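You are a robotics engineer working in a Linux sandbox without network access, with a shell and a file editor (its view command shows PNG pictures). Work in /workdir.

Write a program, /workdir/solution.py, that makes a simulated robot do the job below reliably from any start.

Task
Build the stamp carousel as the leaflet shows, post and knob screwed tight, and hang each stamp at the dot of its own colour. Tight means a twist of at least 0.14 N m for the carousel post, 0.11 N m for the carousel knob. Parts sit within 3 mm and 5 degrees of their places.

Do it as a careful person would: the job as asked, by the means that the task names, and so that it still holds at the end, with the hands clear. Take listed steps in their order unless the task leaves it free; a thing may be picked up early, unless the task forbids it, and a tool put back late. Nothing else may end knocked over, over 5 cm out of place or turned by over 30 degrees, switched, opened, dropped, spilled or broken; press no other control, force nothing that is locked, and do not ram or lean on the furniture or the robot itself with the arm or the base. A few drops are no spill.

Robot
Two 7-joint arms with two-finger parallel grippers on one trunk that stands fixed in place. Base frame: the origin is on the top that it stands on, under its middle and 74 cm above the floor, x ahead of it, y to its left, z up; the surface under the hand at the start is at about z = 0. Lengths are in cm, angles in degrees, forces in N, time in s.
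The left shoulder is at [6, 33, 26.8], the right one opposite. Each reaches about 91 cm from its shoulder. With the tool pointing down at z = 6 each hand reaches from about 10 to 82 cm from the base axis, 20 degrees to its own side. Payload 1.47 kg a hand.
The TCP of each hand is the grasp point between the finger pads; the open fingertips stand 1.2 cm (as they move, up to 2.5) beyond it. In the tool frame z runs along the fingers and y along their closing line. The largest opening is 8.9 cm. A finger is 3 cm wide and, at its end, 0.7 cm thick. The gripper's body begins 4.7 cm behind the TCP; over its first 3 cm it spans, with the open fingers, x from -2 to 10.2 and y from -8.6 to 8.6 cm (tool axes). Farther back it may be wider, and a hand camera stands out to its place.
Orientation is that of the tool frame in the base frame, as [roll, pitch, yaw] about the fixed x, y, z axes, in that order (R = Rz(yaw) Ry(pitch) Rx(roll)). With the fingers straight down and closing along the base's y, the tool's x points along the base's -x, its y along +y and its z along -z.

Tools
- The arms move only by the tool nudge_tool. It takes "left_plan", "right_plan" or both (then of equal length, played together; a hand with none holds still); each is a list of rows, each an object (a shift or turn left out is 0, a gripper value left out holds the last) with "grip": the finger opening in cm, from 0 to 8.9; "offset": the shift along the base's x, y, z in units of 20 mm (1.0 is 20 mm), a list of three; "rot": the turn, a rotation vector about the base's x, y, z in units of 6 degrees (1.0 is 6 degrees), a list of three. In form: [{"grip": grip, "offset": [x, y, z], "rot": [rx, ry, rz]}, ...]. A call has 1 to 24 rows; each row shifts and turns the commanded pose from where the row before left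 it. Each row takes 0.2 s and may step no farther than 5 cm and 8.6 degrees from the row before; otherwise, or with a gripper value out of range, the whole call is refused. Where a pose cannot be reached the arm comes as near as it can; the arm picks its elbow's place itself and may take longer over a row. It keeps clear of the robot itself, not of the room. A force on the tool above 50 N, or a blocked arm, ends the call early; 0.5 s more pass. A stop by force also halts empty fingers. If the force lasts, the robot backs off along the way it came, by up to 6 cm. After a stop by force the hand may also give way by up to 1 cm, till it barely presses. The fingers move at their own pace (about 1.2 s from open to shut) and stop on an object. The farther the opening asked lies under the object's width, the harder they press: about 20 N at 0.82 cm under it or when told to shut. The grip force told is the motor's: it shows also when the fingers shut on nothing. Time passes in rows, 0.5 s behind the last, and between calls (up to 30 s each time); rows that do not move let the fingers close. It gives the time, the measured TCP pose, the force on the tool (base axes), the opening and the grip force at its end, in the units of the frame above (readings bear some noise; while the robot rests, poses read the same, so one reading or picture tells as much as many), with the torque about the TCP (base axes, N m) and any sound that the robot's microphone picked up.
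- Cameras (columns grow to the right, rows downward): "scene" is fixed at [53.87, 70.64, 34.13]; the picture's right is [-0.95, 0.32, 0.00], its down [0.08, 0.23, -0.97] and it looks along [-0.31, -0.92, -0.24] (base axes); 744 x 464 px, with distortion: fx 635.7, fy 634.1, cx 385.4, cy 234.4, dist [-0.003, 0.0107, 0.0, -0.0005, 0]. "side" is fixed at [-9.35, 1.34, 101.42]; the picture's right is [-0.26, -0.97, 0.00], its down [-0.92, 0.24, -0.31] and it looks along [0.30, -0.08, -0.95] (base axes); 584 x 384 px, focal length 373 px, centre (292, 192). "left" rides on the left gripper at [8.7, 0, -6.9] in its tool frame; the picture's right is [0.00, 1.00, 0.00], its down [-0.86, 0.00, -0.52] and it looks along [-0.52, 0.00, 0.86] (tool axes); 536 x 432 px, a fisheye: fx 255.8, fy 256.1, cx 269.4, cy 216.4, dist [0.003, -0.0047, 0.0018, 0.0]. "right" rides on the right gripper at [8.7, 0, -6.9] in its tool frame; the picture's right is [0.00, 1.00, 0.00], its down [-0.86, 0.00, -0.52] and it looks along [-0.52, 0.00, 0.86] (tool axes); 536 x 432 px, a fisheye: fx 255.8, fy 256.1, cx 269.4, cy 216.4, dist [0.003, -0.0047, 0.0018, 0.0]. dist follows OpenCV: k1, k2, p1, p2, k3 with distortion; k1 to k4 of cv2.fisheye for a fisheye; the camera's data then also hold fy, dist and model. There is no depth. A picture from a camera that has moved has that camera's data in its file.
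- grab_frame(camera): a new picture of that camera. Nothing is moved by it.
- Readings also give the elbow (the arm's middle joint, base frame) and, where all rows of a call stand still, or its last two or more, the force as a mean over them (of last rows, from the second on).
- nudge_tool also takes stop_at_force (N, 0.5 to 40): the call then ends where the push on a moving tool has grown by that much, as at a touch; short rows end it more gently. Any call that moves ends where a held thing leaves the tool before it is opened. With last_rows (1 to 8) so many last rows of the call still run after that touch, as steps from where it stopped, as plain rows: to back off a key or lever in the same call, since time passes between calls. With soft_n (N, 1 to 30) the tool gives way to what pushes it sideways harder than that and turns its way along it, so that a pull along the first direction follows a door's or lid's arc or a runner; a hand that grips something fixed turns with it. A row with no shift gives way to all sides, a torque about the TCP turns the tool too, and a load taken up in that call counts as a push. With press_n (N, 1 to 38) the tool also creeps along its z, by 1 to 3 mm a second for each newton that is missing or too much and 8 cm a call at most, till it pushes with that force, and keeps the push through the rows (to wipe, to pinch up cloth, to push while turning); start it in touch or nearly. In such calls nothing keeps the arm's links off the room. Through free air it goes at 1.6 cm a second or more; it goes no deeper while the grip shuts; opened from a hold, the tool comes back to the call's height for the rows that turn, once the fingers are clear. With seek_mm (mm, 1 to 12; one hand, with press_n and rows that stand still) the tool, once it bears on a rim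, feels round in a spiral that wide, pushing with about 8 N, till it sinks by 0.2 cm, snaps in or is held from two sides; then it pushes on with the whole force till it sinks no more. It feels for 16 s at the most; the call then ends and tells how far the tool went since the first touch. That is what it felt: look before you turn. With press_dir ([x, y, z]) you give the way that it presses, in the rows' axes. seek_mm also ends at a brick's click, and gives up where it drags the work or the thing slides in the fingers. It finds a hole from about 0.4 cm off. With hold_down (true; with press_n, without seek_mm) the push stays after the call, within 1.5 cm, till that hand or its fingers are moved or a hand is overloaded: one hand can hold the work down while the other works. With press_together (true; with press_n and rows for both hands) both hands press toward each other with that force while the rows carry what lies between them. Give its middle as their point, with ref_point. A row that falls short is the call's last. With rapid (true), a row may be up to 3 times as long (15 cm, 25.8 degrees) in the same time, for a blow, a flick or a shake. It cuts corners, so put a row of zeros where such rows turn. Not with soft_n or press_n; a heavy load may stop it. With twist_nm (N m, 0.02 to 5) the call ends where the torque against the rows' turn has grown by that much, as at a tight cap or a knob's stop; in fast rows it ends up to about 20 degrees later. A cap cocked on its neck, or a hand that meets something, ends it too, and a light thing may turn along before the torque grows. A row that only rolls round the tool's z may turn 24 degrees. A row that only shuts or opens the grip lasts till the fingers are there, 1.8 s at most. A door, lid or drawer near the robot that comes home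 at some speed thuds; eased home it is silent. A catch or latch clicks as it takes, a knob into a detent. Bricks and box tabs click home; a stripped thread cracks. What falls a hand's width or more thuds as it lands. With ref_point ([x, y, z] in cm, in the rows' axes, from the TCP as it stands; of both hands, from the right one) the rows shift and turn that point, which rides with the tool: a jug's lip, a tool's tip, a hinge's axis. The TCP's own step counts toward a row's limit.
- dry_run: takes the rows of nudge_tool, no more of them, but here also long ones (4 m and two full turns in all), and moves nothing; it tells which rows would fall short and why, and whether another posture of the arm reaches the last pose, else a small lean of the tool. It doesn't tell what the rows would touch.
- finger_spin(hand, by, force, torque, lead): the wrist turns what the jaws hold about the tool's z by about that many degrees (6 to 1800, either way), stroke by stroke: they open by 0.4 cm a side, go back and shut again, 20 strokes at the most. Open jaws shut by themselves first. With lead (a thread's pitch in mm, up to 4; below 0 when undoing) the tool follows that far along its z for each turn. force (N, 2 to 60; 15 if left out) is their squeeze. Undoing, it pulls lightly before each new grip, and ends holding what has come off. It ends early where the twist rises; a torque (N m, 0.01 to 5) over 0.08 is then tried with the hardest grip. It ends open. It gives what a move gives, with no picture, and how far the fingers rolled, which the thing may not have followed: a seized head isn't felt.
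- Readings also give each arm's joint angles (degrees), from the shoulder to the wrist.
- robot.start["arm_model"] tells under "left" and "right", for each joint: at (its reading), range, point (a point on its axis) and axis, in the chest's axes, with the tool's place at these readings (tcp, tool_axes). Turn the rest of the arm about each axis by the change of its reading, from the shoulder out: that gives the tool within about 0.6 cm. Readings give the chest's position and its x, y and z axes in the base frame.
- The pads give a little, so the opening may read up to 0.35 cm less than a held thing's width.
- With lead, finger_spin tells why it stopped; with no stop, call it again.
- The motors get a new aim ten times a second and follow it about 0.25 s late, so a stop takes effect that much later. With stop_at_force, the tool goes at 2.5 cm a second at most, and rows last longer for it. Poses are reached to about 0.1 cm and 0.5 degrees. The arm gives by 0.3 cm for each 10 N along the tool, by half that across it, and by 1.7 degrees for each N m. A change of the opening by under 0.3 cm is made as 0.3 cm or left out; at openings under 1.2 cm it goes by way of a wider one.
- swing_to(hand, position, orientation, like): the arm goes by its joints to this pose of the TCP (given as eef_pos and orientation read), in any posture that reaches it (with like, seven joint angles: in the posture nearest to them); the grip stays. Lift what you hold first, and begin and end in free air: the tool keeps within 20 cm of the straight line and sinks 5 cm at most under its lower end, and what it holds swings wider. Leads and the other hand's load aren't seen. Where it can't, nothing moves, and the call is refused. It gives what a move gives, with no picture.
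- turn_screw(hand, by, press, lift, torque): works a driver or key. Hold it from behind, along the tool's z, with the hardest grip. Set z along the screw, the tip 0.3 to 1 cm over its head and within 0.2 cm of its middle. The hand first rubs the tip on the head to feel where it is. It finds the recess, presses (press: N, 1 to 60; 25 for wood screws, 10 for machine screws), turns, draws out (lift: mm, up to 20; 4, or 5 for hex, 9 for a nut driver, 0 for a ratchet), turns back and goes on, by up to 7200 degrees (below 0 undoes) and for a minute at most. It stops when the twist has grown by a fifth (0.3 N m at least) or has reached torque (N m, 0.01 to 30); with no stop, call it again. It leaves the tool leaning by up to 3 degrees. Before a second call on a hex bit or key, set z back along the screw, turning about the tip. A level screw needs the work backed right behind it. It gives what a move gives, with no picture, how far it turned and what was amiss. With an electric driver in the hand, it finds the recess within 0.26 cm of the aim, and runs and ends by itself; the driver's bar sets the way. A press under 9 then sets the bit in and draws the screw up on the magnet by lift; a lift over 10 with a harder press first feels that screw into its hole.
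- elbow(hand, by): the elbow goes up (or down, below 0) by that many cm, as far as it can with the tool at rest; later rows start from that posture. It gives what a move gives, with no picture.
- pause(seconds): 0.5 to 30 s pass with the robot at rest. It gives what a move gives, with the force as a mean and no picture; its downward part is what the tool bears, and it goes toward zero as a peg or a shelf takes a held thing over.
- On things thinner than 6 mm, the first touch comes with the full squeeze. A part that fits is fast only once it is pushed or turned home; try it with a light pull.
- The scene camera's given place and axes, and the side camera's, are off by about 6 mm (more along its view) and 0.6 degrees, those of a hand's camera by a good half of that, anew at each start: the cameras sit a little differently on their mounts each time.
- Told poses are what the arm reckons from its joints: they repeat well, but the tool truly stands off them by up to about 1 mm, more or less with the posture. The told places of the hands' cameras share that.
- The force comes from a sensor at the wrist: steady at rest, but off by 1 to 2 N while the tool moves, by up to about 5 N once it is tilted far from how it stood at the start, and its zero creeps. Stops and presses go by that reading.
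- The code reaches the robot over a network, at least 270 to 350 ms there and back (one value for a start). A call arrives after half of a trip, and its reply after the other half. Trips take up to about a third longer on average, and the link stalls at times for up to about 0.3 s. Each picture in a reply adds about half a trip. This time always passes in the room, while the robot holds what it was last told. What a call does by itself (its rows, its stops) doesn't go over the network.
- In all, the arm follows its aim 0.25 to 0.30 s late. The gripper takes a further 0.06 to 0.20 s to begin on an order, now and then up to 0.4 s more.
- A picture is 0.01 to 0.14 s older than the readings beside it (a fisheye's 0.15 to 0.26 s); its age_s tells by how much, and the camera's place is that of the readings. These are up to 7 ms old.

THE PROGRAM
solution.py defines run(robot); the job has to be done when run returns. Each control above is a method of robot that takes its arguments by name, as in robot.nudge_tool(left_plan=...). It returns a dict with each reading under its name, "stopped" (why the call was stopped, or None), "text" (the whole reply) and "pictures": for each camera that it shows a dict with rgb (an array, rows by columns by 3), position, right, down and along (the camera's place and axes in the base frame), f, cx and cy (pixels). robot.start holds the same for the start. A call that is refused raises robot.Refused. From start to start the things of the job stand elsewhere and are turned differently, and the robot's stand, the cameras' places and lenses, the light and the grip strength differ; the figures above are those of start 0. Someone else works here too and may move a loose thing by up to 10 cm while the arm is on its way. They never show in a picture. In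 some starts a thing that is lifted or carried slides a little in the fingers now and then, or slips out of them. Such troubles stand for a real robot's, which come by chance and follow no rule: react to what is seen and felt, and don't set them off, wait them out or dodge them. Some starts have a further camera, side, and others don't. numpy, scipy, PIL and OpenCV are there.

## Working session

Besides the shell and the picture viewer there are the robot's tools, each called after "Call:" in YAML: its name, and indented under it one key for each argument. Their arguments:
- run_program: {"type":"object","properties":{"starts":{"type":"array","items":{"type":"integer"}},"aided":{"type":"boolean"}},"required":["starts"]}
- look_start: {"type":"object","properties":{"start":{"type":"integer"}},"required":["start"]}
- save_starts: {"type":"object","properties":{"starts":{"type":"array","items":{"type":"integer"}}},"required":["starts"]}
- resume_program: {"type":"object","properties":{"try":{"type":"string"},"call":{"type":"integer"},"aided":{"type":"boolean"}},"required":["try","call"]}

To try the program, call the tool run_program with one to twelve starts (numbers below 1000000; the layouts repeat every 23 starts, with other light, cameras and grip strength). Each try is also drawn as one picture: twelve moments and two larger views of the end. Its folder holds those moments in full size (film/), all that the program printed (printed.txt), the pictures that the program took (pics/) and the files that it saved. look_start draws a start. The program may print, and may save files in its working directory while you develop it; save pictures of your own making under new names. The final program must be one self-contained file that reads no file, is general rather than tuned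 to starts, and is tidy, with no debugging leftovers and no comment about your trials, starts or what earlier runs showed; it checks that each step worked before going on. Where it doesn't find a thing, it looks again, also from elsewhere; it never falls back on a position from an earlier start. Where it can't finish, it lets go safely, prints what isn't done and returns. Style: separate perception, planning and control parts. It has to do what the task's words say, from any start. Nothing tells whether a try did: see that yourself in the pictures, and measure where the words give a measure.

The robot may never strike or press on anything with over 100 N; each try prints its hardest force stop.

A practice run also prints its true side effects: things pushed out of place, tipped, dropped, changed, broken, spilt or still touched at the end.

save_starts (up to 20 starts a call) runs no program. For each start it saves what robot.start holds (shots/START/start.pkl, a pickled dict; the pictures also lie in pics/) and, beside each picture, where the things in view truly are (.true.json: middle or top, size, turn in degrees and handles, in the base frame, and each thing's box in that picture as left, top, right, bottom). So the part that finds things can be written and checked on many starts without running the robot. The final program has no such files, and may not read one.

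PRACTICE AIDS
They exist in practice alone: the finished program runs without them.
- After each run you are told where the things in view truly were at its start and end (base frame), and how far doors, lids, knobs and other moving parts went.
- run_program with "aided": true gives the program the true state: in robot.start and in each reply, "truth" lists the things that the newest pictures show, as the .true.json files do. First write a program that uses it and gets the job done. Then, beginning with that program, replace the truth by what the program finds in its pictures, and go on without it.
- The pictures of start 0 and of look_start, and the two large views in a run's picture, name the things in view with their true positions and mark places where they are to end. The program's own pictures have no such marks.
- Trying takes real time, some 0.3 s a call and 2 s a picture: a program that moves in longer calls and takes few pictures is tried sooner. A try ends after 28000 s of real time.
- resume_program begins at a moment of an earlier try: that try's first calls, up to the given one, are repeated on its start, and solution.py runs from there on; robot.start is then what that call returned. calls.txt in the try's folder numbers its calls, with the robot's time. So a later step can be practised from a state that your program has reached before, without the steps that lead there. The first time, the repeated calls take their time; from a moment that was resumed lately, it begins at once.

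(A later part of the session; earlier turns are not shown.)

```bash
cd /workdir && wc -l src/* && cat src/00_head.py src/08_solids.py src/10_kit.py
```

```text
   103 src/00_head.py
   124 src/08_solids.py
   172 src/10_kit.py
    69 src/12_robot.py
    90 src/20_camera.py
    78 src/22_room.py
   122 src/24_fit.py
    23 src/26_calib.py
   222 src/28_find.py
   130 src/30_bench.py
    85 src/50_kin.py
   203 src/52_world.py
   163 src/54_grasp.py
   129 src/60_arm.py
   140 src/62_hand.py
   415 src/70_job.py
  2268 total
"""Builds the stamp carousel as its leaflet shows.

Lengths are in cm, angles in degrees and forces in N, all in the base frame
unless a name says otherwise. The file has five parts: the shapes of the kit
and the robot, perception, planning, control, and the job itself.
"""
import contextlib
import functools
import itertools
from dataclasses import dataclass, field, replace

import cv2
import numpy as np
from scipy import ndimage
from scipy.sparse.csgraph import dijkstra
from scipy.spatial.transform import Rotation

UP = np.array([0.0, 0.0, 1.0])


class Trouble(Exception):
    """A step did not work out; the message says what was seen or felt."""


def unit(v):
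    v = np.asarray(v, float)
    return v / np.maximum(np.linalg.norm(v, axis=-1, keepdims=True), 1e-12)


def norm(v):
    return np.linalg.norm(v, axis=-1)


def turn(axis, angle):
    return Rotation.from_rotvec(unit(axis) * angle, degrees=True).as_matrix()


def rotvec(rot):
    return Rotation.from_matrix(rot).as_rotvec(degrees=True)


def heading(angle):
    a = np.radians(angle)
    return np.stack([np.cos(a), np.sin(a), np.zeros_like(a)], -1)


def azimuth(v):
    return float(np.degrees(np.arctan2(v[1], v[0])))


def wrap(angle, period=360.0):
    return (angle + period / 2) % period - period / 2


def angle_between(a, b):
    return float(np.degrees(np.arccos(np.clip(unit(a) @ unit(b), -1, 1))))


def grid(xs, ys):
    """Points on the table, indexed by x and then by y."""
    return np.stack(np.meshgrid(xs, ys, [0.0], indexing="ij"), -1)[:, :, 0]


@dataclass(frozen=True, eq=False)
class Pose:
    """A rigid frame: its origin and its axes (the columns of rot)."""
    pos: np.ndarray
    rot: np.ndarray = field(default_factory=lambda: np.eye(3))

    @staticmethod
    def upright(x, y, z=0.0, yaw=0.0):
        return Pose(np.array([x, y, z], float), turn(UP, yaw))

    def __matmul__(self, other):
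        return Pose(self.pos + self.rot @ other.pos, self.rot @ other.rot)

    def __call__(self, points):
        return np.asarray(points, float) @ self.rot.T + self.pos

    def inverse(self):
        return Pose(-self.rot.T @ self.pos, self.rot.T)

    def shifted(self, by):
        return Pose(self.pos + by, self.rot)

    def turned(self, rot, about):
        return Pose(about + rot @ (self.pos - about), rot @ self.rot)

    def toward(self, other, share):
        step = Rotation.from_rotvec(rotvec(other.rot @ self.rot.T) * share, degrees=True)
        return Pose(self.pos + share * (other.pos - self.pos), step.as_matrix() @ self.rot)

    @property
    def axis(self):
        return self.rot[:, 2]

    @property
    def yaw(self):
        return azimuth(self.rot[:, 0])

    @property
    def tilt(self):
        return angle_between(self.axis, UP)
# =============================================================================
# Shapes
# =============================================================================

EDGE_SPACING = 0.25


class Solid:
    """A piece of a part that can be drawn in outline and can hide what lies behind it."""
    low = high = np.zeros(3)
    paint = None

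    def contains(self, points):
        return np.zeros(points.shape[:-1], bool)

    def hides(self, points, eye):
        ray = eye - points + 1e-9
        a, b = (self.low - points) / ray, (self.high - points) / ray
        enter, leave = np.minimum(a, b).max(1).clip(0), np.maximum(a, b).min(1).clip(None, 1)
        hit = enter < leave
        if hit.any():
            t = enter[hit, None] + (leave - enter)[hit, None] * np.linspace(0.03, 0.97, 14)
            hit[hit] = self.contains(points[hit, None] + t[..., None] * ray[hit, None]).any(1)
        return hit


def spaced(a, b, spacing=EDGE_SPACING):
    count = max(1, round(norm(b - a) / spacing))
    return a + (np.arange(count)[:, None] + 0.5) / count * (b - a)


def across(points, tangents, outward, eye):
    """Outward directions that are square to an edge and to the line of sight."""
    normals = unit(np.cross(tangents, eye - points))
    return normals * np.sign((normals * outward).sum(-1, keepdims=True))


class Lathe(Solid):
    """A turned piece round the z axis, given by (radius, height) corners from the bottom up."""

    def __init__(self, paint, *corners):
        self.paint = paint
        self.profile = np.array([(0, corners[0][1]), *corners, (0, corners[-1][1])], float)
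        step = np.diff(self.profile, axis=0)
        self.normals = unit(step[:, ::-1] * (1, -1))
        radius = self.profile[:, 0].max()
        self.low = np.array([-radius, -radius, corners[0][1]])
        self.high = np.array([radius, radius, corners[-1][1]])

    def contains(self, points):
        r, z = self.profile.T
        return norm(points[..., :2]) < np.interp(points[..., 2], z + 1e-6 * np.arange(len(z)), r)

    def outline(self, eye):
        away, bearing = max(norm(eye[:2]), 1e-6), azimuth(eye)
        found = []
        for a, b, (nr, nz) in zip(self.profile, self.profile[1:], self.normals):
            cosine = (nr * a[0] + nz * (a[1] - eye[2])) / (nr * away + 1e-9)
            if abs(cosine) < 1:
                for angle in np.degrees(np.arccos(cosine)) * np.array([-1, 1]):
                    out, rz = heading(bearing + angle), spaced(a, b, 1.4 * EDGE_SPACING)
                    found.append((rz[:, :1] * out + rz[:, 1:] * UP, np.tile(nr * out + nz * UP, (len(rz), 1))))
        for (r, z), below, above in zip(self.profile[1:], self.normals, self.normals[1:]):
            if below[0] * above[1] > below[1] * above[0]:
                out = heading(np.arange(0, 360, min(30, np.degrees(EDGE_SPACING / r))))
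                points = r * out + z * UP
                faces = [n[0] * out + n[1] * UP for n in (below, above)]
                facing = [(face * (eye - points)).sum(1, keepdims=True) for face in faces]
                rim = (facing[0] * facing[1] < 0)[:, 0]
                normals = unit(faces[0] * abs(facing[1]) + faces[1] * abs(facing[0]))
                found.append((points[rim], normals[rim]))
        return tuple(np.vstack(column) for column in zip(*found))


class Prism(Solid):
    """An upright piece whose plan is a polygon, with its corners given anticlockwise."""
    GRAIN = 0.05

    def __init__(self, paint, corners, bottom, top):
        self.paint = paint
        self.corners = np.column_stack([corners, np.zeros(len(corners))])
        self.low, self.high = self.corners.min(0) + bottom * UP, self.corners.max(0) + top * UP
        cells = np.round((self.corners - self.low)[:, :2] / self.GRAIN).astype(np.int32)
        self._plan = cv2.fillPoly(np.zeros(cells.max(0)[::-1] + 2, np.uint8), [cells], 1) > 0
        following = np.roll(self.corners, -1, 0)
        self._ways = unit(following - self.corners)
        edges = [spaced(a, b) for a, b in zip(self.corners, following)]
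        self._points = np.vstack(edges)
        self._tangents = np.repeat(self._ways, [len(edge) for edge in edges], 0)

    def contains(self, points):
        cells = np.round((points - self.low)[..., :2] / self.GRAIN).astype(int)
        return self._plan[cells[..., 1], cells[..., 0]]

    def outline(self, eye):
        outward = np.cross(self._tangents, UP)
        front = (outward * (eye - self._points)).sum(1) > 0
        found = [(self._points[~front] + self.high[2] * UP, self._tangents[~front], outward[~front] + UP),
                 (self._points[front] + self.low[2] * UP, self._tangents[front], outward[front] - UP)]
        if self.high[2] - self.low[2] > 2 * EDGE_SPACING:
            found.append((self._points[front] + self.high[2] * UP, self._tangents[front], outward[front] - UP))
            sides = np.cross(self._ways, UP)
            for corner, before, after in zip(self.corners, np.roll(sides, 1, 0), sides):
                if (before @ (eye - corner)) * (after @ (eye - corner)) < 0:
                    points = spaced(corner + self.low[2] * UP, corner + self.high[2] * UP)
                    found.append((points, points * 0 + UP, points * 0 + before + after))
        points, tangents, outward = (np.vstack(column) for column in zip(*found))
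        return points, across(points, tangents, outward, eye)


class Circles(Solid):
    """Level circles on an upper face: dots and the mouths of holes."""

    def __init__(self, centres, radius):
        out = heading(np.arange(0, 360, min(30, np.degrees(EDGE_SPACING / radius))))
        self._points = np.vstack([np.add(centre, radius * out) for centre in centres]) + 0.02 * UP
        self._outward = np.tile(out, (len(centres), 1))

    def outline(self, eye):
        return self._points, across(self._points, np.cross(UP, self._outward), self._outward, eye)


def rectangle(length, width):
    return np.array([(-1, -1), (1, -1), (1, 1), (-1, 1)]) * (length / 2, width / 2)
# Colours as (lightness, red over green, blue over green): logarithms, against the bare table.
# Each has a middle value and the leeway on either side of it.
PAINTS = {
    "bare": ((0.0, 0.0, 0.0), (0.45, 0.015, 0.02)), "dark": ((-1.55, -0.02, 0.02), (0.8, 0.06, 0.1)),
    "wood": ((-0.72, 0.19, -0.3), (0.45, 0.1, 0.2)), "sheet": ((-0.3, -0.04, 0.09), (0.35, 0.03, 0.05)),
    "plate": ((-0.4, -0.1, 0.14), (0.35, 0.03, 0.04)), "steel": ((-0.52, -0.02, 0.02), (0.24, 0.05, 0.07)),
    "blue": ((-0.7, -0.5, 0.95), (0.4, 0.29, 0.42)), "orange": ((-0.65, 0.68, -1.2), (0.4, 0.2, 0.7)),
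    "white": ((0.1, -0.01, 0.02), (0.35, 0.03, 0.04)), "green": ((-0.93, -1.0, -0.75), (0.4, 0.48, 0.35)),
    "purple": ((-0.7, 0.6, 1.0), (0.4, 0.29, 0.4)), "red": ((-0.82, 1.3, -0.06), (0.45, 0.55, 0.18)),
    "black": ((-1.2, 0.0, -0.01), (0.5, 0.06, 0.11)), "yellow": ((-0.48, 0.13, -1.5), (0.47, 0.07, 0.8)),
    "teal": ((-0.65, -1.35, 0.04), (0.4, 0.69, 0.08)), "brown": ((-1.05, 0.34, -0.3), (0.28, 0.08, 0.16)),
    "grey": ((-0.58, -0.035, 0.05), (0.22, 0.025, 0.045)), "pink": ((-0.23, 0.56, 0.33), (0.3, 0.13, 0.1))}
UPRIGHT = Pose(np.zeros(3))
ON_PLATE = Pose(1.2 * UP)


def lying(height, tilt=90.0, spin=0.0):
    """A resting pose with the axis tipped toward x and its lower end that high."""
    return Pose(height * UP, turn((0, 1, 0), tilt) @ turn(UP, spin))


ANY_LEAN = (0, -20, 20, -40, 40, -55, 55)
PAD_DEPTH = 1.75


@dataclass(frozen=True)
class Handle:
    """Where a part is gripped: how high on its axis, how wide it is there, the tool's leans, the
    least height for the fingertips, the sides that the hand's camera may be on, and where on the
    pads it sits (how far toward their lower edge, and how far beyond the TCP)."""
    height: float
    width: float
    leans: tuple = ANY_LEAN
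    floor: float = 0.3
    sides: tuple = tuple(range(0, 360, 15))
    on_pads: tuple = (1.4, PAD_DEPTH)

    def by_the_tips(self):
        """The same grip with the fingers hardly reaching past the part, for where there is no room behind it."""
        return replace(self, leans=(-40, 40, -55, 55, 70), floor=min(self.floor, 0.5), on_pads=(-0.9, 2.0))


class Shape:
    """A part of the kit. It stands on z = 0 with its axis along z.

    barrels are cylinders (end, end, radius) that enclose it, and period is the least turn about z
    after which it looks the same (0: any). It stands in one of the poses stands and is gripped by
    its handle; it may come to lie in one of falls and is then gripped by one of its side_handles.
    """

    def __init__(self, name, solids, barrels, handle=None, side_handles=(), stands=(UPRIGHT,), falls=(), period=0):
        self.name, self.solids, self.period = name, solids, period
        self.handle, self.side_handles, self.stands, self.falls = handle, side_handles or [handle], stands, falls
        self.barrels = np.array([np.r_[a, b, radius] for a, b, radius in barrels], float)
        self.height = max(solid.high[2] for solid in solids)

    def outline(self, eye):
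        return tuple(np.vstack(column) for column in zip(*(solid.outline(eye) for solid in self.solids)))

    def filling(self):
        """Points strewn through each painted solid."""
        rng = np.random.default_rng(0)
        strewn = [(solid, rng.uniform(solid.low, solid.high, (1500, 3))) for solid in self.solids if solid.paint]
        return [(solid, points[solid.contains(points)]) for solid, points in strewn]

    def hull(self):
        """Points that span the part."""
        return scattered(np.vstack([points for _, points in self.filling]), 36)

    def radius(self):
        return norm(self.hull[:, :2]).max() + 0.1

    def probes(self):
        """Points well inside the part, with the paint that they show from every side."""
        found = []
        for solid, points in self.filling:
            margin = np.minimum(0.35, 0.3 * (solid.high - solid.low))
            for shift in np.vstack([np.diag(margin), -np.diag(margin)]):
                points = points[((points + shift > solid.low) & (points + shift < solid.high)).all(1)]
                points = points[solid.contains(points + shift)]
            found.append((solid.paint, scattered(points, 24 if solid.paint == "sheet" else 10)))
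        return found


def scattered(points, count):
    """Some of the points, as far from each other as may be."""
    chosen, apart = [], norm(points - points.mean(0))
    for _ in range(count):
        chosen.append(points[apart.argmax()])
        apart = np.minimum(apart, norm(points - chosen[-1]))
    return np.array(chosen)


def barrel(radius, bottom, top):
    return bottom * UP, top * UP, radius


class Stamp(Shape):
    """A knob stamp; its label faces along x."""
    WIDTH, BLOCK_TOP, KNOB_RADIUS = 1.9, 1.3, 1.12

    def __init__(self, colour, length, knob_bottom, top):
        self.length, self.knob_bottom = length, knob_bottom
        r, droop = self.KNOB_RADIUS, np.degrees((length / 2 - self.KNOB_RADIUS) / (top - 2.0))
        knob = Handle(top - 1.05, 2.25, floor=knob_bottom + 0.5)
        super().__init__(f"{colour} stamp", [
            Prism("wood", rectangle(self.WIDTH, length), 0.15, self.BLOCK_TOP),
            Lathe(None, (0.4, 1.0), (0.4, knob_bottom + 0.3)),
            Lathe(colour, (r - 0.25, knob_bottom), (r, knob_bottom + 0.35), (r, top - 0.72),
                  (r - 0.22, top - 0.25), (r - 0.72, top))],
            [((0, -length / 2, 0.65), (0, length / 2, 0.65), 1.15), barrel(0.4, 0, top), barrel(r, knob_bottom, top)],
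            knob, [knob, Handle(0.7, self.WIDTH, sides=(90, 270)), Handle(0.7, length, sides=(0, 180))],
            falls=[lying(0.95, 88.0), lying(length / 2 + 0.2, 90.0 + droop, 90.0)], period=180)


class ForkDisc(Shape):
    """A disc with a hub and a fork for each stamp; colours run anticlockwise from x."""
    THICKNESS, HUB_TOP, DOT_RADIUS = 0.22, 2.2, 0.76

    def __init__(self, name, reach, core, hub, leans, colours, stamp_size):
        self.reach, self.colours = reach, colours
        self.stamps = [Stamp(colour, *stamp_size) for colour in colours]
        self.seat = reach - 1.57
        self.bearings = np.arange(len(colours)) * 360 / len(colours)
        self.dots = heading(self.bearings) * (reach - 3.55) + self.THICKNESS * UP
        arm, slot, root = 1.26, 0.48, reach - 2.1
        half = [(np.sqrt(core ** 2 - arm ** 2), arm), (reach - 0.25, arm), (reach, arm - 0.2), (reach, slot + 0.25),
                (reach - 0.5, slot), (root + 0.3, slot), (root + 0.05, slot / 2)]
        fork = np.array([(x, -y, 0) for x, y in half] + [(x, y, 0) for x, y in half[::-1]])
        plan = np.vstack([fork @ turn(UP, bearing).T for bearing in self.bearings])[:, :2]
        super().__init__(name, [
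            Prism("sheet", plan, 0.0, self.THICKNESS), Lathe("dark", (hub, 0.0), (hub, self.HUB_TOP)),
            Circles(self.dots, self.DOT_RADIUS), Circles([self.HUB_TOP * UP], 0.52)],
            [barrel(reach, 0, 0.3), barrel(hub, 0, self.HUB_TOP)], Handle(1.4, 2 * hub, leans, 0.5), period=360)

    def probes(self):
        return super().probes + [(colour, dot[None]) for colour, dot in zip(self.colours, self.dots)]

    def place_of(self, stamp):
        """How the stamp hangs in its fork: block across the fork, label outward."""
        bearing = self.bearings[self.stamps.index(stamp)]
        return Pose(self.seat * heading(bearing) + (self.THICKNESS - stamp.knob_bottom) * UP, turn(UP, bearing))


FOOT = Shape("foot", [Lathe("dark", (5.7, 0.0), (6.0, 0.3), (6.0, 0.95), (1.5, 1.8)),
                      Lathe(None, (0.38, 1.7), (0.38, 2.8))], [barrel(6.0, 0, 1.8), barrel(0.4, 0, 2.8)])
POST = Shape("post", [Lathe("steel", (1.2, 0.0), (1.2, 5.8)), Lathe("steel", (0.48, 5.6), (0.48, 16.35)),
                      Lathe(None, (0.3, 16.2), (0.3, 17.3))],
             [barrel(1.2, 0, 5.8), barrel(0.5, 0, 16.35), barrel(0.3, 0, 17.3)],
             Handle(11.65, 1.0), [Handle(4.6, 2.4)], stands=(UPRIGHT, ON_PLATE), falls=[lying(1.2)])
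COLLAR = Handle(2.6, 2.4, (-46, -54, 66))
SPACER = Shape("spacer", [Lathe("dark", (1.03, 0.0), (1.03, 6.2)), Circles([6.2 * UP], 0.53)], [barrel(1.05, 0, 6.2)],
               Handle(4.25, 2.1), stands=(UPRIGHT, ON_PLATE), falls=[lying(1.03)])
KNOB = Shape("knob", [Lathe("dark", (0.84, 0.0), (0.84, 1.25)),
                      Lathe("dark", (1.3, 1.2), (1.5, 1.37), (1.5, 2.3), (1.25, 2.58))], [barrel(1.5, 0, 2.6)],
             Handle(1.7, 3.0, ANY_LEAN[:5]), stands=(UPRIGHT, ON_PLATE), falls=[lying(1.5), lying(2.58, 180.0)])
PEG_PLATE = Shape("peg plate", [Prism("plate", rectangle(10.4, 5.0), 0.0, 1.2)],
                  [((-5.2, y, 0.6), (5.2, y, 0.6), 0.8) for y in (-1.8, -0.6, 0.6, 1.8)], period=180)
LARGE_DISC = ForkDisc("large disc", 8.1, 4.0, 1.2, (40, 48),
                      ["blue", "orange", "white", "green", "purple", "red", "black", "yellow"], (4.0, 4.55, 6.65))
SMALL_DISC = ForkDisc("small disc", 6.1, 2.2, 1.15, (0, 20), ["teal", "brown", "grey", "pink"], (3.0, 3.95, 6.1))
DISC_OF = {stamp: disc for disc in (LARGE_DISC, SMALL_DISC) for stamp in disc.stamps}
KIT = [FOOT, PEG_PLATE, POST, LARGE_DISC, SMALL_DISC, *DISC_OF, SPACER, KNOB]

# The stack on the foot: the height of each part's lower end, and of the tip that it goes over.
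SEAT = {POST: 1.8, LARGE_DISC: 7.6, SPACER: 9.8, SMALL_DISC: 16.0, KNOB: 18.3}
TIP = {shape: FOOT.height if shape is POST else SEAT[POST] + POST.height for shape in SEAT}
```

```bash
cd /workdir && cat src/12_robot.py src/20_camera.py src/22_room.py
```

```text
# Capsules round the links of the left arm, from its shoulder with all joints
# at zero: link, two ends, radius. The right arm is its mirror image.
LINK_CAPSULES = [
    (0, (0, 0, -25), (0, 0, -11), 4.8), (1, (0, 0, -10), (0, 3, -1), 4.9),
    (2, (0, -7, 0), (0, -7, 11.5), 4.9), (2, (0, -3.5, 11.5), (0, 0, 11.5), 4.8),
    (2, (0, 0, 15), (0, 0, 19), 4.8), (3, (1, 0, 22), (5.25, -2.5, 29.3), 4.7),
    (4, (5.25, 7, 29.3), (-2.5, 7, 38.5), 4.7), (4, (-2.5, 3.5, 38.5), (-2.5, 0, 38.5), 4.7),
    (4, (-2.5, 0, 42), (-2.5, 0, 49), 4.7), (5, (-2.5, 1, 51), (-2.5, 6, 62), 3.9),
    (6, (-2.5, 5, 63.5), (-2.5, -2, 63.5), 4.3), (6, (-6.3, 0, 63.5), (-10.1, 0, 63.5), 4.3),
    (6, (-10.1, 0, 67), (-10.1, 0, 70.5), 4.4)]
MAST_CAPSULES = [((0, 0, 1), (0, 0, 4.5), 5.0), ((0, 0, 11), (-19, 0, 85), 2.3),
                 *(((5.2, y, 10.4), (-8, y, 10.4), 1.5) for y in (-2, 0, 2))]
RIGHT_FLANGE = np.array([6.0, -33.0, 0.0])
HEADROOM = 75.0
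TOOL_DOWN = np.diag([-1.0, 1.0, -1.0])
CAMERA_AT = np.array([8.7, 0.0, -6.9])
CAMERA_LEAN = 31.0
HAND_PLAN = Pose(np.zeros(3), np.roll(np.eye(3), 1, 0))


def fixtures():
    """Spheres round the camera mast and the flanges of the arms."""
    rims = [np.r_[RIGHT_FLANGE * (1, side, 1) + 5.3 * heading(angle), 1.3]
            for side in (1, -1) for angle in range(0, 360, 24)]
    return np.vstack([rims] + [beads(*capsule, 2.0) for capsule in MAST_CAPSULES])


def keep_out():
    """Spheres round the arms' pedestals into which the robot lets neither hand."""
    return np.vstack([beads(foot + (x, 0, 1), foot + (x, 0, top), radius, 2.0)
                      for foot in (RIGHT_FLANGE, RIGHT_FLANGE * (1, -1, 1))
                      for x, top, radius in ((0.5, 19, 7.0), (2.1, 7.3, 6.7), (-2.1, 7.3, 6.7))])


def beads(a, b, radius, spacing=3.0):
    """Spheres (x, y, z, radius) that fill a capsule."""
    count = int(np.ceil(norm(np.subtract(b, a)) / spacing)) + 1
    return np.column_stack([np.linspace(a, b, count), np.full(count, radius)])


def fingertip(gap):
    """How far the fingertips stand beyond the TCP at this opening."""
    return np.sqrt(5.5 ** 2 - (gap / 2 - 0.9) ** 2) - 3.0


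def hand_spheres(gap):
    """Spheres round the gripper and its camera, in the tool frame."""
    tip, half = fingertip(gap), gap / 2
    side = [(x, half + 0.4, tip - back, 0.5) for x in (-1.1, 0, 1.1) for back in (0.5, 1.6, 2.8)]
    side += [(x, half + 1.2, tip - 4.6, 1.0) for x in (-0.7, 0.7)]
    side += [(0, half + 2.7, tip - 6.1, 1.0), (0, 4.7 + 0.34 * gap, -4.5 - 0.25 * gap, 1.0),
             (0, 3.1, -6.8, 2.3), (0, 2.4, -10, 2.9), (0, 1.5, -13.3, 3.6)]
    middle = [(0, 0, -6.8, 2.3), (0, 0, -10, 2.9), (-4.4, 0, -9.8, 2.1), (-4.4, 0, -11.4, 2.1),
              (9.2, 0, -8.5, 2.1), (6.8, 0, -10.4, 1.0), (4.8, 0, -11.9, 1.0)]
    return np.vstack([side, np.multiply(side, (1, -1, 1, 1)), middle])


@functools.lru_cache(maxsize=64)
def hand_solids(gap):
    """What the hand hides from its camera, as prisms in the frame HAND_PLAN."""
    tip, half = fingertip(gap), gap / 2 - 0.05
    finger = np.array([(half, tip + 0.1), (half, tip - 4.2), (half + 2.2, tip - 4.2), (half + 1.3, tip - 3.3),
                       (half + 1.2, tip - 1.2), (half + 0.85, tip + 0.1)])
    knuckle = np.array([(half + 0.2, tip - 4.0), (half + 0.2, tip - 6.0), (0.8, -5.5), (7.0, -7.0),
                        (5.7 + 0.36 * gap, -4.1 - 0.25 * gap), (half + 3.4, tip - 5.0), (half + 2.2, tip - 3.8)])
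    solids = [Prism("dark", rectangle(11.0, 8.0) - (0, 8.5), -2.4, 2.4)]
    for corners, depth in ((finger, 1.65), (knuckle, 1.6)):
        solids += [Prism("dark", corners * (side, 1), -depth, depth) for side in (1, -1)]
    return solids
# =============================================================================
# Perception
# =============================================================================

class Mount:
    """How a hand camera truly sits, counted from the place that the robot tells for it."""

    def __init__(self):
        self.error = Pose(np.zeros(3))


class Picture:
    """One picture of a hand camera, with colours scaled so that the bare table reads one."""
    FIELD = 61.0

    def __init__(self, data, tool, gap, mount, body):
        axes = np.column_stack([data["right"], data["down"], data["along"]])
        self.told = Pose(np.array(data["position"], float), Rotation.from_matrix(axes).as_matrix())
        self.tool, self.gap, self.mount, self.load = tool, gap, mount, []
        self.focal = np.array([data["f"], data.get("fy", data["f"])], float)
        self.centre = np.array([data["cx"], data["cy"]], float)
        self.distortion = np.r_[np.array(data.get("dist", np.zeros(4)), float)[::-1], 1.0]
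        self.rgb = cv2.GaussianBlur(np.asarray(data["rgb"], np.float32), (0, 0), 0.7)
        self.size = np.array(self.rgb.shape[1::-1])
        self.depth = self._robot_depth(body)
        self.rgb /= self._table_colour()

    @property
    def camera(self):
        return self.told @ self.mount.error

    def _robot_depth(self, body):
        """For each pixel, how far one sees before the robot's body is in the way."""
        depth = np.full(self.size[::-1], 1e3, np.float32)
        eye, ring = self.camera.pos, heading(np.arange(0, 360, 30))
        for *centre, radius in body[np.argsort(-norm(body[:, :3] - eye))]:
            ray = centre - eye
            if norm(ray) > radius + 1 and angle_between(ray, self.camera.axis) < 100:
                facing = Rotation.align_vectors([ray], [UP])[0].as_matrix()
                rim = centre + ring @ facing.T * radius / np.sqrt(1 - (radius / norm(ray)) ** 2)
                cv2.fillPoly(depth, [np.round(self.project(rim)).astype(np.int32)], float(norm(ray) - radius / 2))
        return depth

    def _table_colour(self):
        """The commonest light colour where the picture may show the table."""
        spots = grid(np.arange(0, 52, 1.0), np.arange(-90, 40, 1.0)).reshape(-1, 3)
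        spots = spots[np.argsort(norm(spots - self.camera.pos))]
        colours = self.colours(spots[self.shows(spots)][:2500])
        if len(colours) < 50:
            colours = self.rgb[::8, ::8].reshape(-1, 3)
        light = colours.sum(1)
        return np.median(colours[light >= np.percentile(light, 40)], 0).clip(8)

    def project(self, points, camera=None):
        local = (camera or self.camera).inverse()(points)
        aside = norm(local[..., :2]) + 1e-9
        angle = np.arctan2(aside, local[..., 2])
        stretch = angle * np.polyval(self.distortion, angle ** 2) / aside
        return local[..., :2] * stretch[..., None] * self.focal + self.centre

    def covers(self, pixels, border=3):
        inside = ((pixels > border) & (pixels < self.size - 1 - border)).all(-1)
        return inside & (norm((pixels - self.centre) / self.focal) < np.radians(self.FIELD))

    def sample(self, pixels, layer=None):
        layer = self.rgb if layer is None else layer
        flat = pixels.reshape(-1, 2).astype(np.float32)
        rows = np.resize(flat, (len(flat) // 1024 + 1, 1024, 2))
        values = cv2.remap(layer, rows, None, cv2.INTER_LINEAR, borderMode=cv2.BORDER_REPLICATE)
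        return values.reshape(-1, *layer.shape[2:])[:len(flat)].reshape(*pixels.shape[:-1], *layer.shape[2:])

    def colours(self, points):
        return self.sample(self.project(points))

    def shows(self, points, things=(), through=()):
        """Which points are in the picture and behind neither the robot, its load nor the things.

        The solids named in through hide nothing.
        """
        eye, pixels = self.camera.pos, self.project(points)
        seen = self.covers(pixels)
        column, row = pixels[seen].astype(int).T
        seen[seen] = norm(points[seen] - eye) < self.depth[row, column]
        for solids, pose in [(hand_solids(self.gap), self.tool @ HAND_PLAN)] + [
                (thing.shape.solids, thing.pose) for thing in [*self.load, *things]]:
            local = pose.inverse()
            for solid in solids:
                if solid not in through:
                    seen[seen] = ~solid.hides(local(points[seen]), local(eye))
        return seen
@dataclass(frozen=True)
class Line:
    """A straight line on the table: a point on it, and the azimuth of its free side."""
    point: np.ndarray
    facing: float

    def distance(self, points):
        return (points - self.point) @ heading(self.facing)


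@dataclass(frozen=True)
class Room:
    """The wall on the right and the leaflet, which leans back from its lower edge to the rear wall."""
    walls: tuple
    leaflet: Line = Line(np.array([47.0, 0.0, 0.0]), 180.0)
    SLOPE = np.radians(60.0)
    DEPTH = 15.0

    @staticmethod
    def around(body):
        """The tightest room that the robot could stand in as it does."""
        walls = []
        for facing in (80.0, 100.0):
            reach = (body[:, :3] @ heading(facing) - body[:, 3]).min() - 2.5
            walls.append(Line(reach * heading(facing), facing))
        return Room(tuple(walls))

    def distance(self, points):
        ahead, z = self.leaflet.distance(points), points[..., 2]
        return np.minimum.reduce([ahead * np.sin(self.SLOPE) + z * np.cos(self.SLOPE), ahead + self.DEPTH,
                                  HEADROOM - z, *(wall.distance(points) for wall in self.walls)])


def find_wall(pictures):
    """The nearest long straight edge on the right of the table, or None."""
    cell, depth, frame = 0.25, 60.0, Pose.upright(25.0, -38.0, yaw=-90.0)
    sideways = np.arange(-27, 27, 0.75)
    points = frame(grid(np.arange(-6, depth + 6, cell), sideways))
    total, count = np.zeros(points.shape[:2]), np.zeros(points.shape[:2])
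    for picture in pictures:
        pixels = picture.project(points)
        step = 1.5 * unit(picture.project(points + (0, 0.1, 0)) - pixels)
        near, far = picture.sample(pixels + step), picture.sample(pixels - step)
        contrast = norm(near - far) / (norm(near + far) / 2 + 0.4)
        seen = picture.shows(points)
        total += seen * ndimage.maximum_filter1d(seen * contrast ** 2 / (contrast ** 2 + 0.06 ** 2), 3, 0)
        count += seen
    offsets, angles = np.arange(0, depth, cell), np.arange(-12, 12.1, 0.5)
    rows = np.round((6 + offsets[:, None, None] + np.tan(np.radians(angles))[:, None] * sideways) / cell)
    cells = rows.astype(int).clip(0, len(points) - 1), np.arange(len(sideways))
    score = total[cells].sum(-1) / count[cells].sum(-1).clip(0.4 * len(sideways))
    score -= ndimage.minimum_filter1d(score, int(5 / cell), 0)
    best = score.max(1)
    peaks = (best == ndimage.maximum_filter1d(best, int(4 / cell))) & (best > max(0.3, 0.6 * best.max()))
    if not peaks.any():
        return None
    first = peaks.argmax()
    return Line(frame((offsets[first], 0, 0)), 90.0 - angles[score[first].argmax()])


def find_leaflet(pictures, wall):
    """The leaflet's lower edge: where its print looks the same from every place. None if nowhere."""
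    sideways, upward, _ = np.moveaxis(grid(np.arange(-18, 18, 0.5), np.arange(3, 22, 0.5)), -1, 0)[..., None]
    best, best_agreement = None, 0.6
    for ahead in np.arange(18, 42, 0.5):
        point, seen = wall.point + 36 * heading(wall.facing) + ahead * heading(wall.facing - 90), None
        for facing in wall.facing + 90 + np.array([0, -2, 2, -4, 4]):
            slope = UP * np.sin(Room.SLOPE) - heading(facing) * np.cos(Room.SLOPE)
            points = point + sideways * heading(facing + 90) + upward * slope
            seen = np.array([picture.shows(points) for picture in pictures]) if seen is None else seen
            grey = np.array([picture.sample(picture.project(points)).mean(-1) for picture in pictures])
            detail = ndimage.gaussian_filter(grey, (0, 0.8, 0.8)) - ndimage.gaussian_filter(grey, (0, 3, 3))
            detail = detail.clip(-0.1, 0.1) * seen
            power = (detail ** 2).sum(0)
            agreement = (detail.sum(0) ** 2 - power).sum() / (((seen.sum(0) - 1) * power).sum() + 1.0)
            if agreement > best_agreement:
                best, best_agreement = Line(point, facing), agreement
    return best
```

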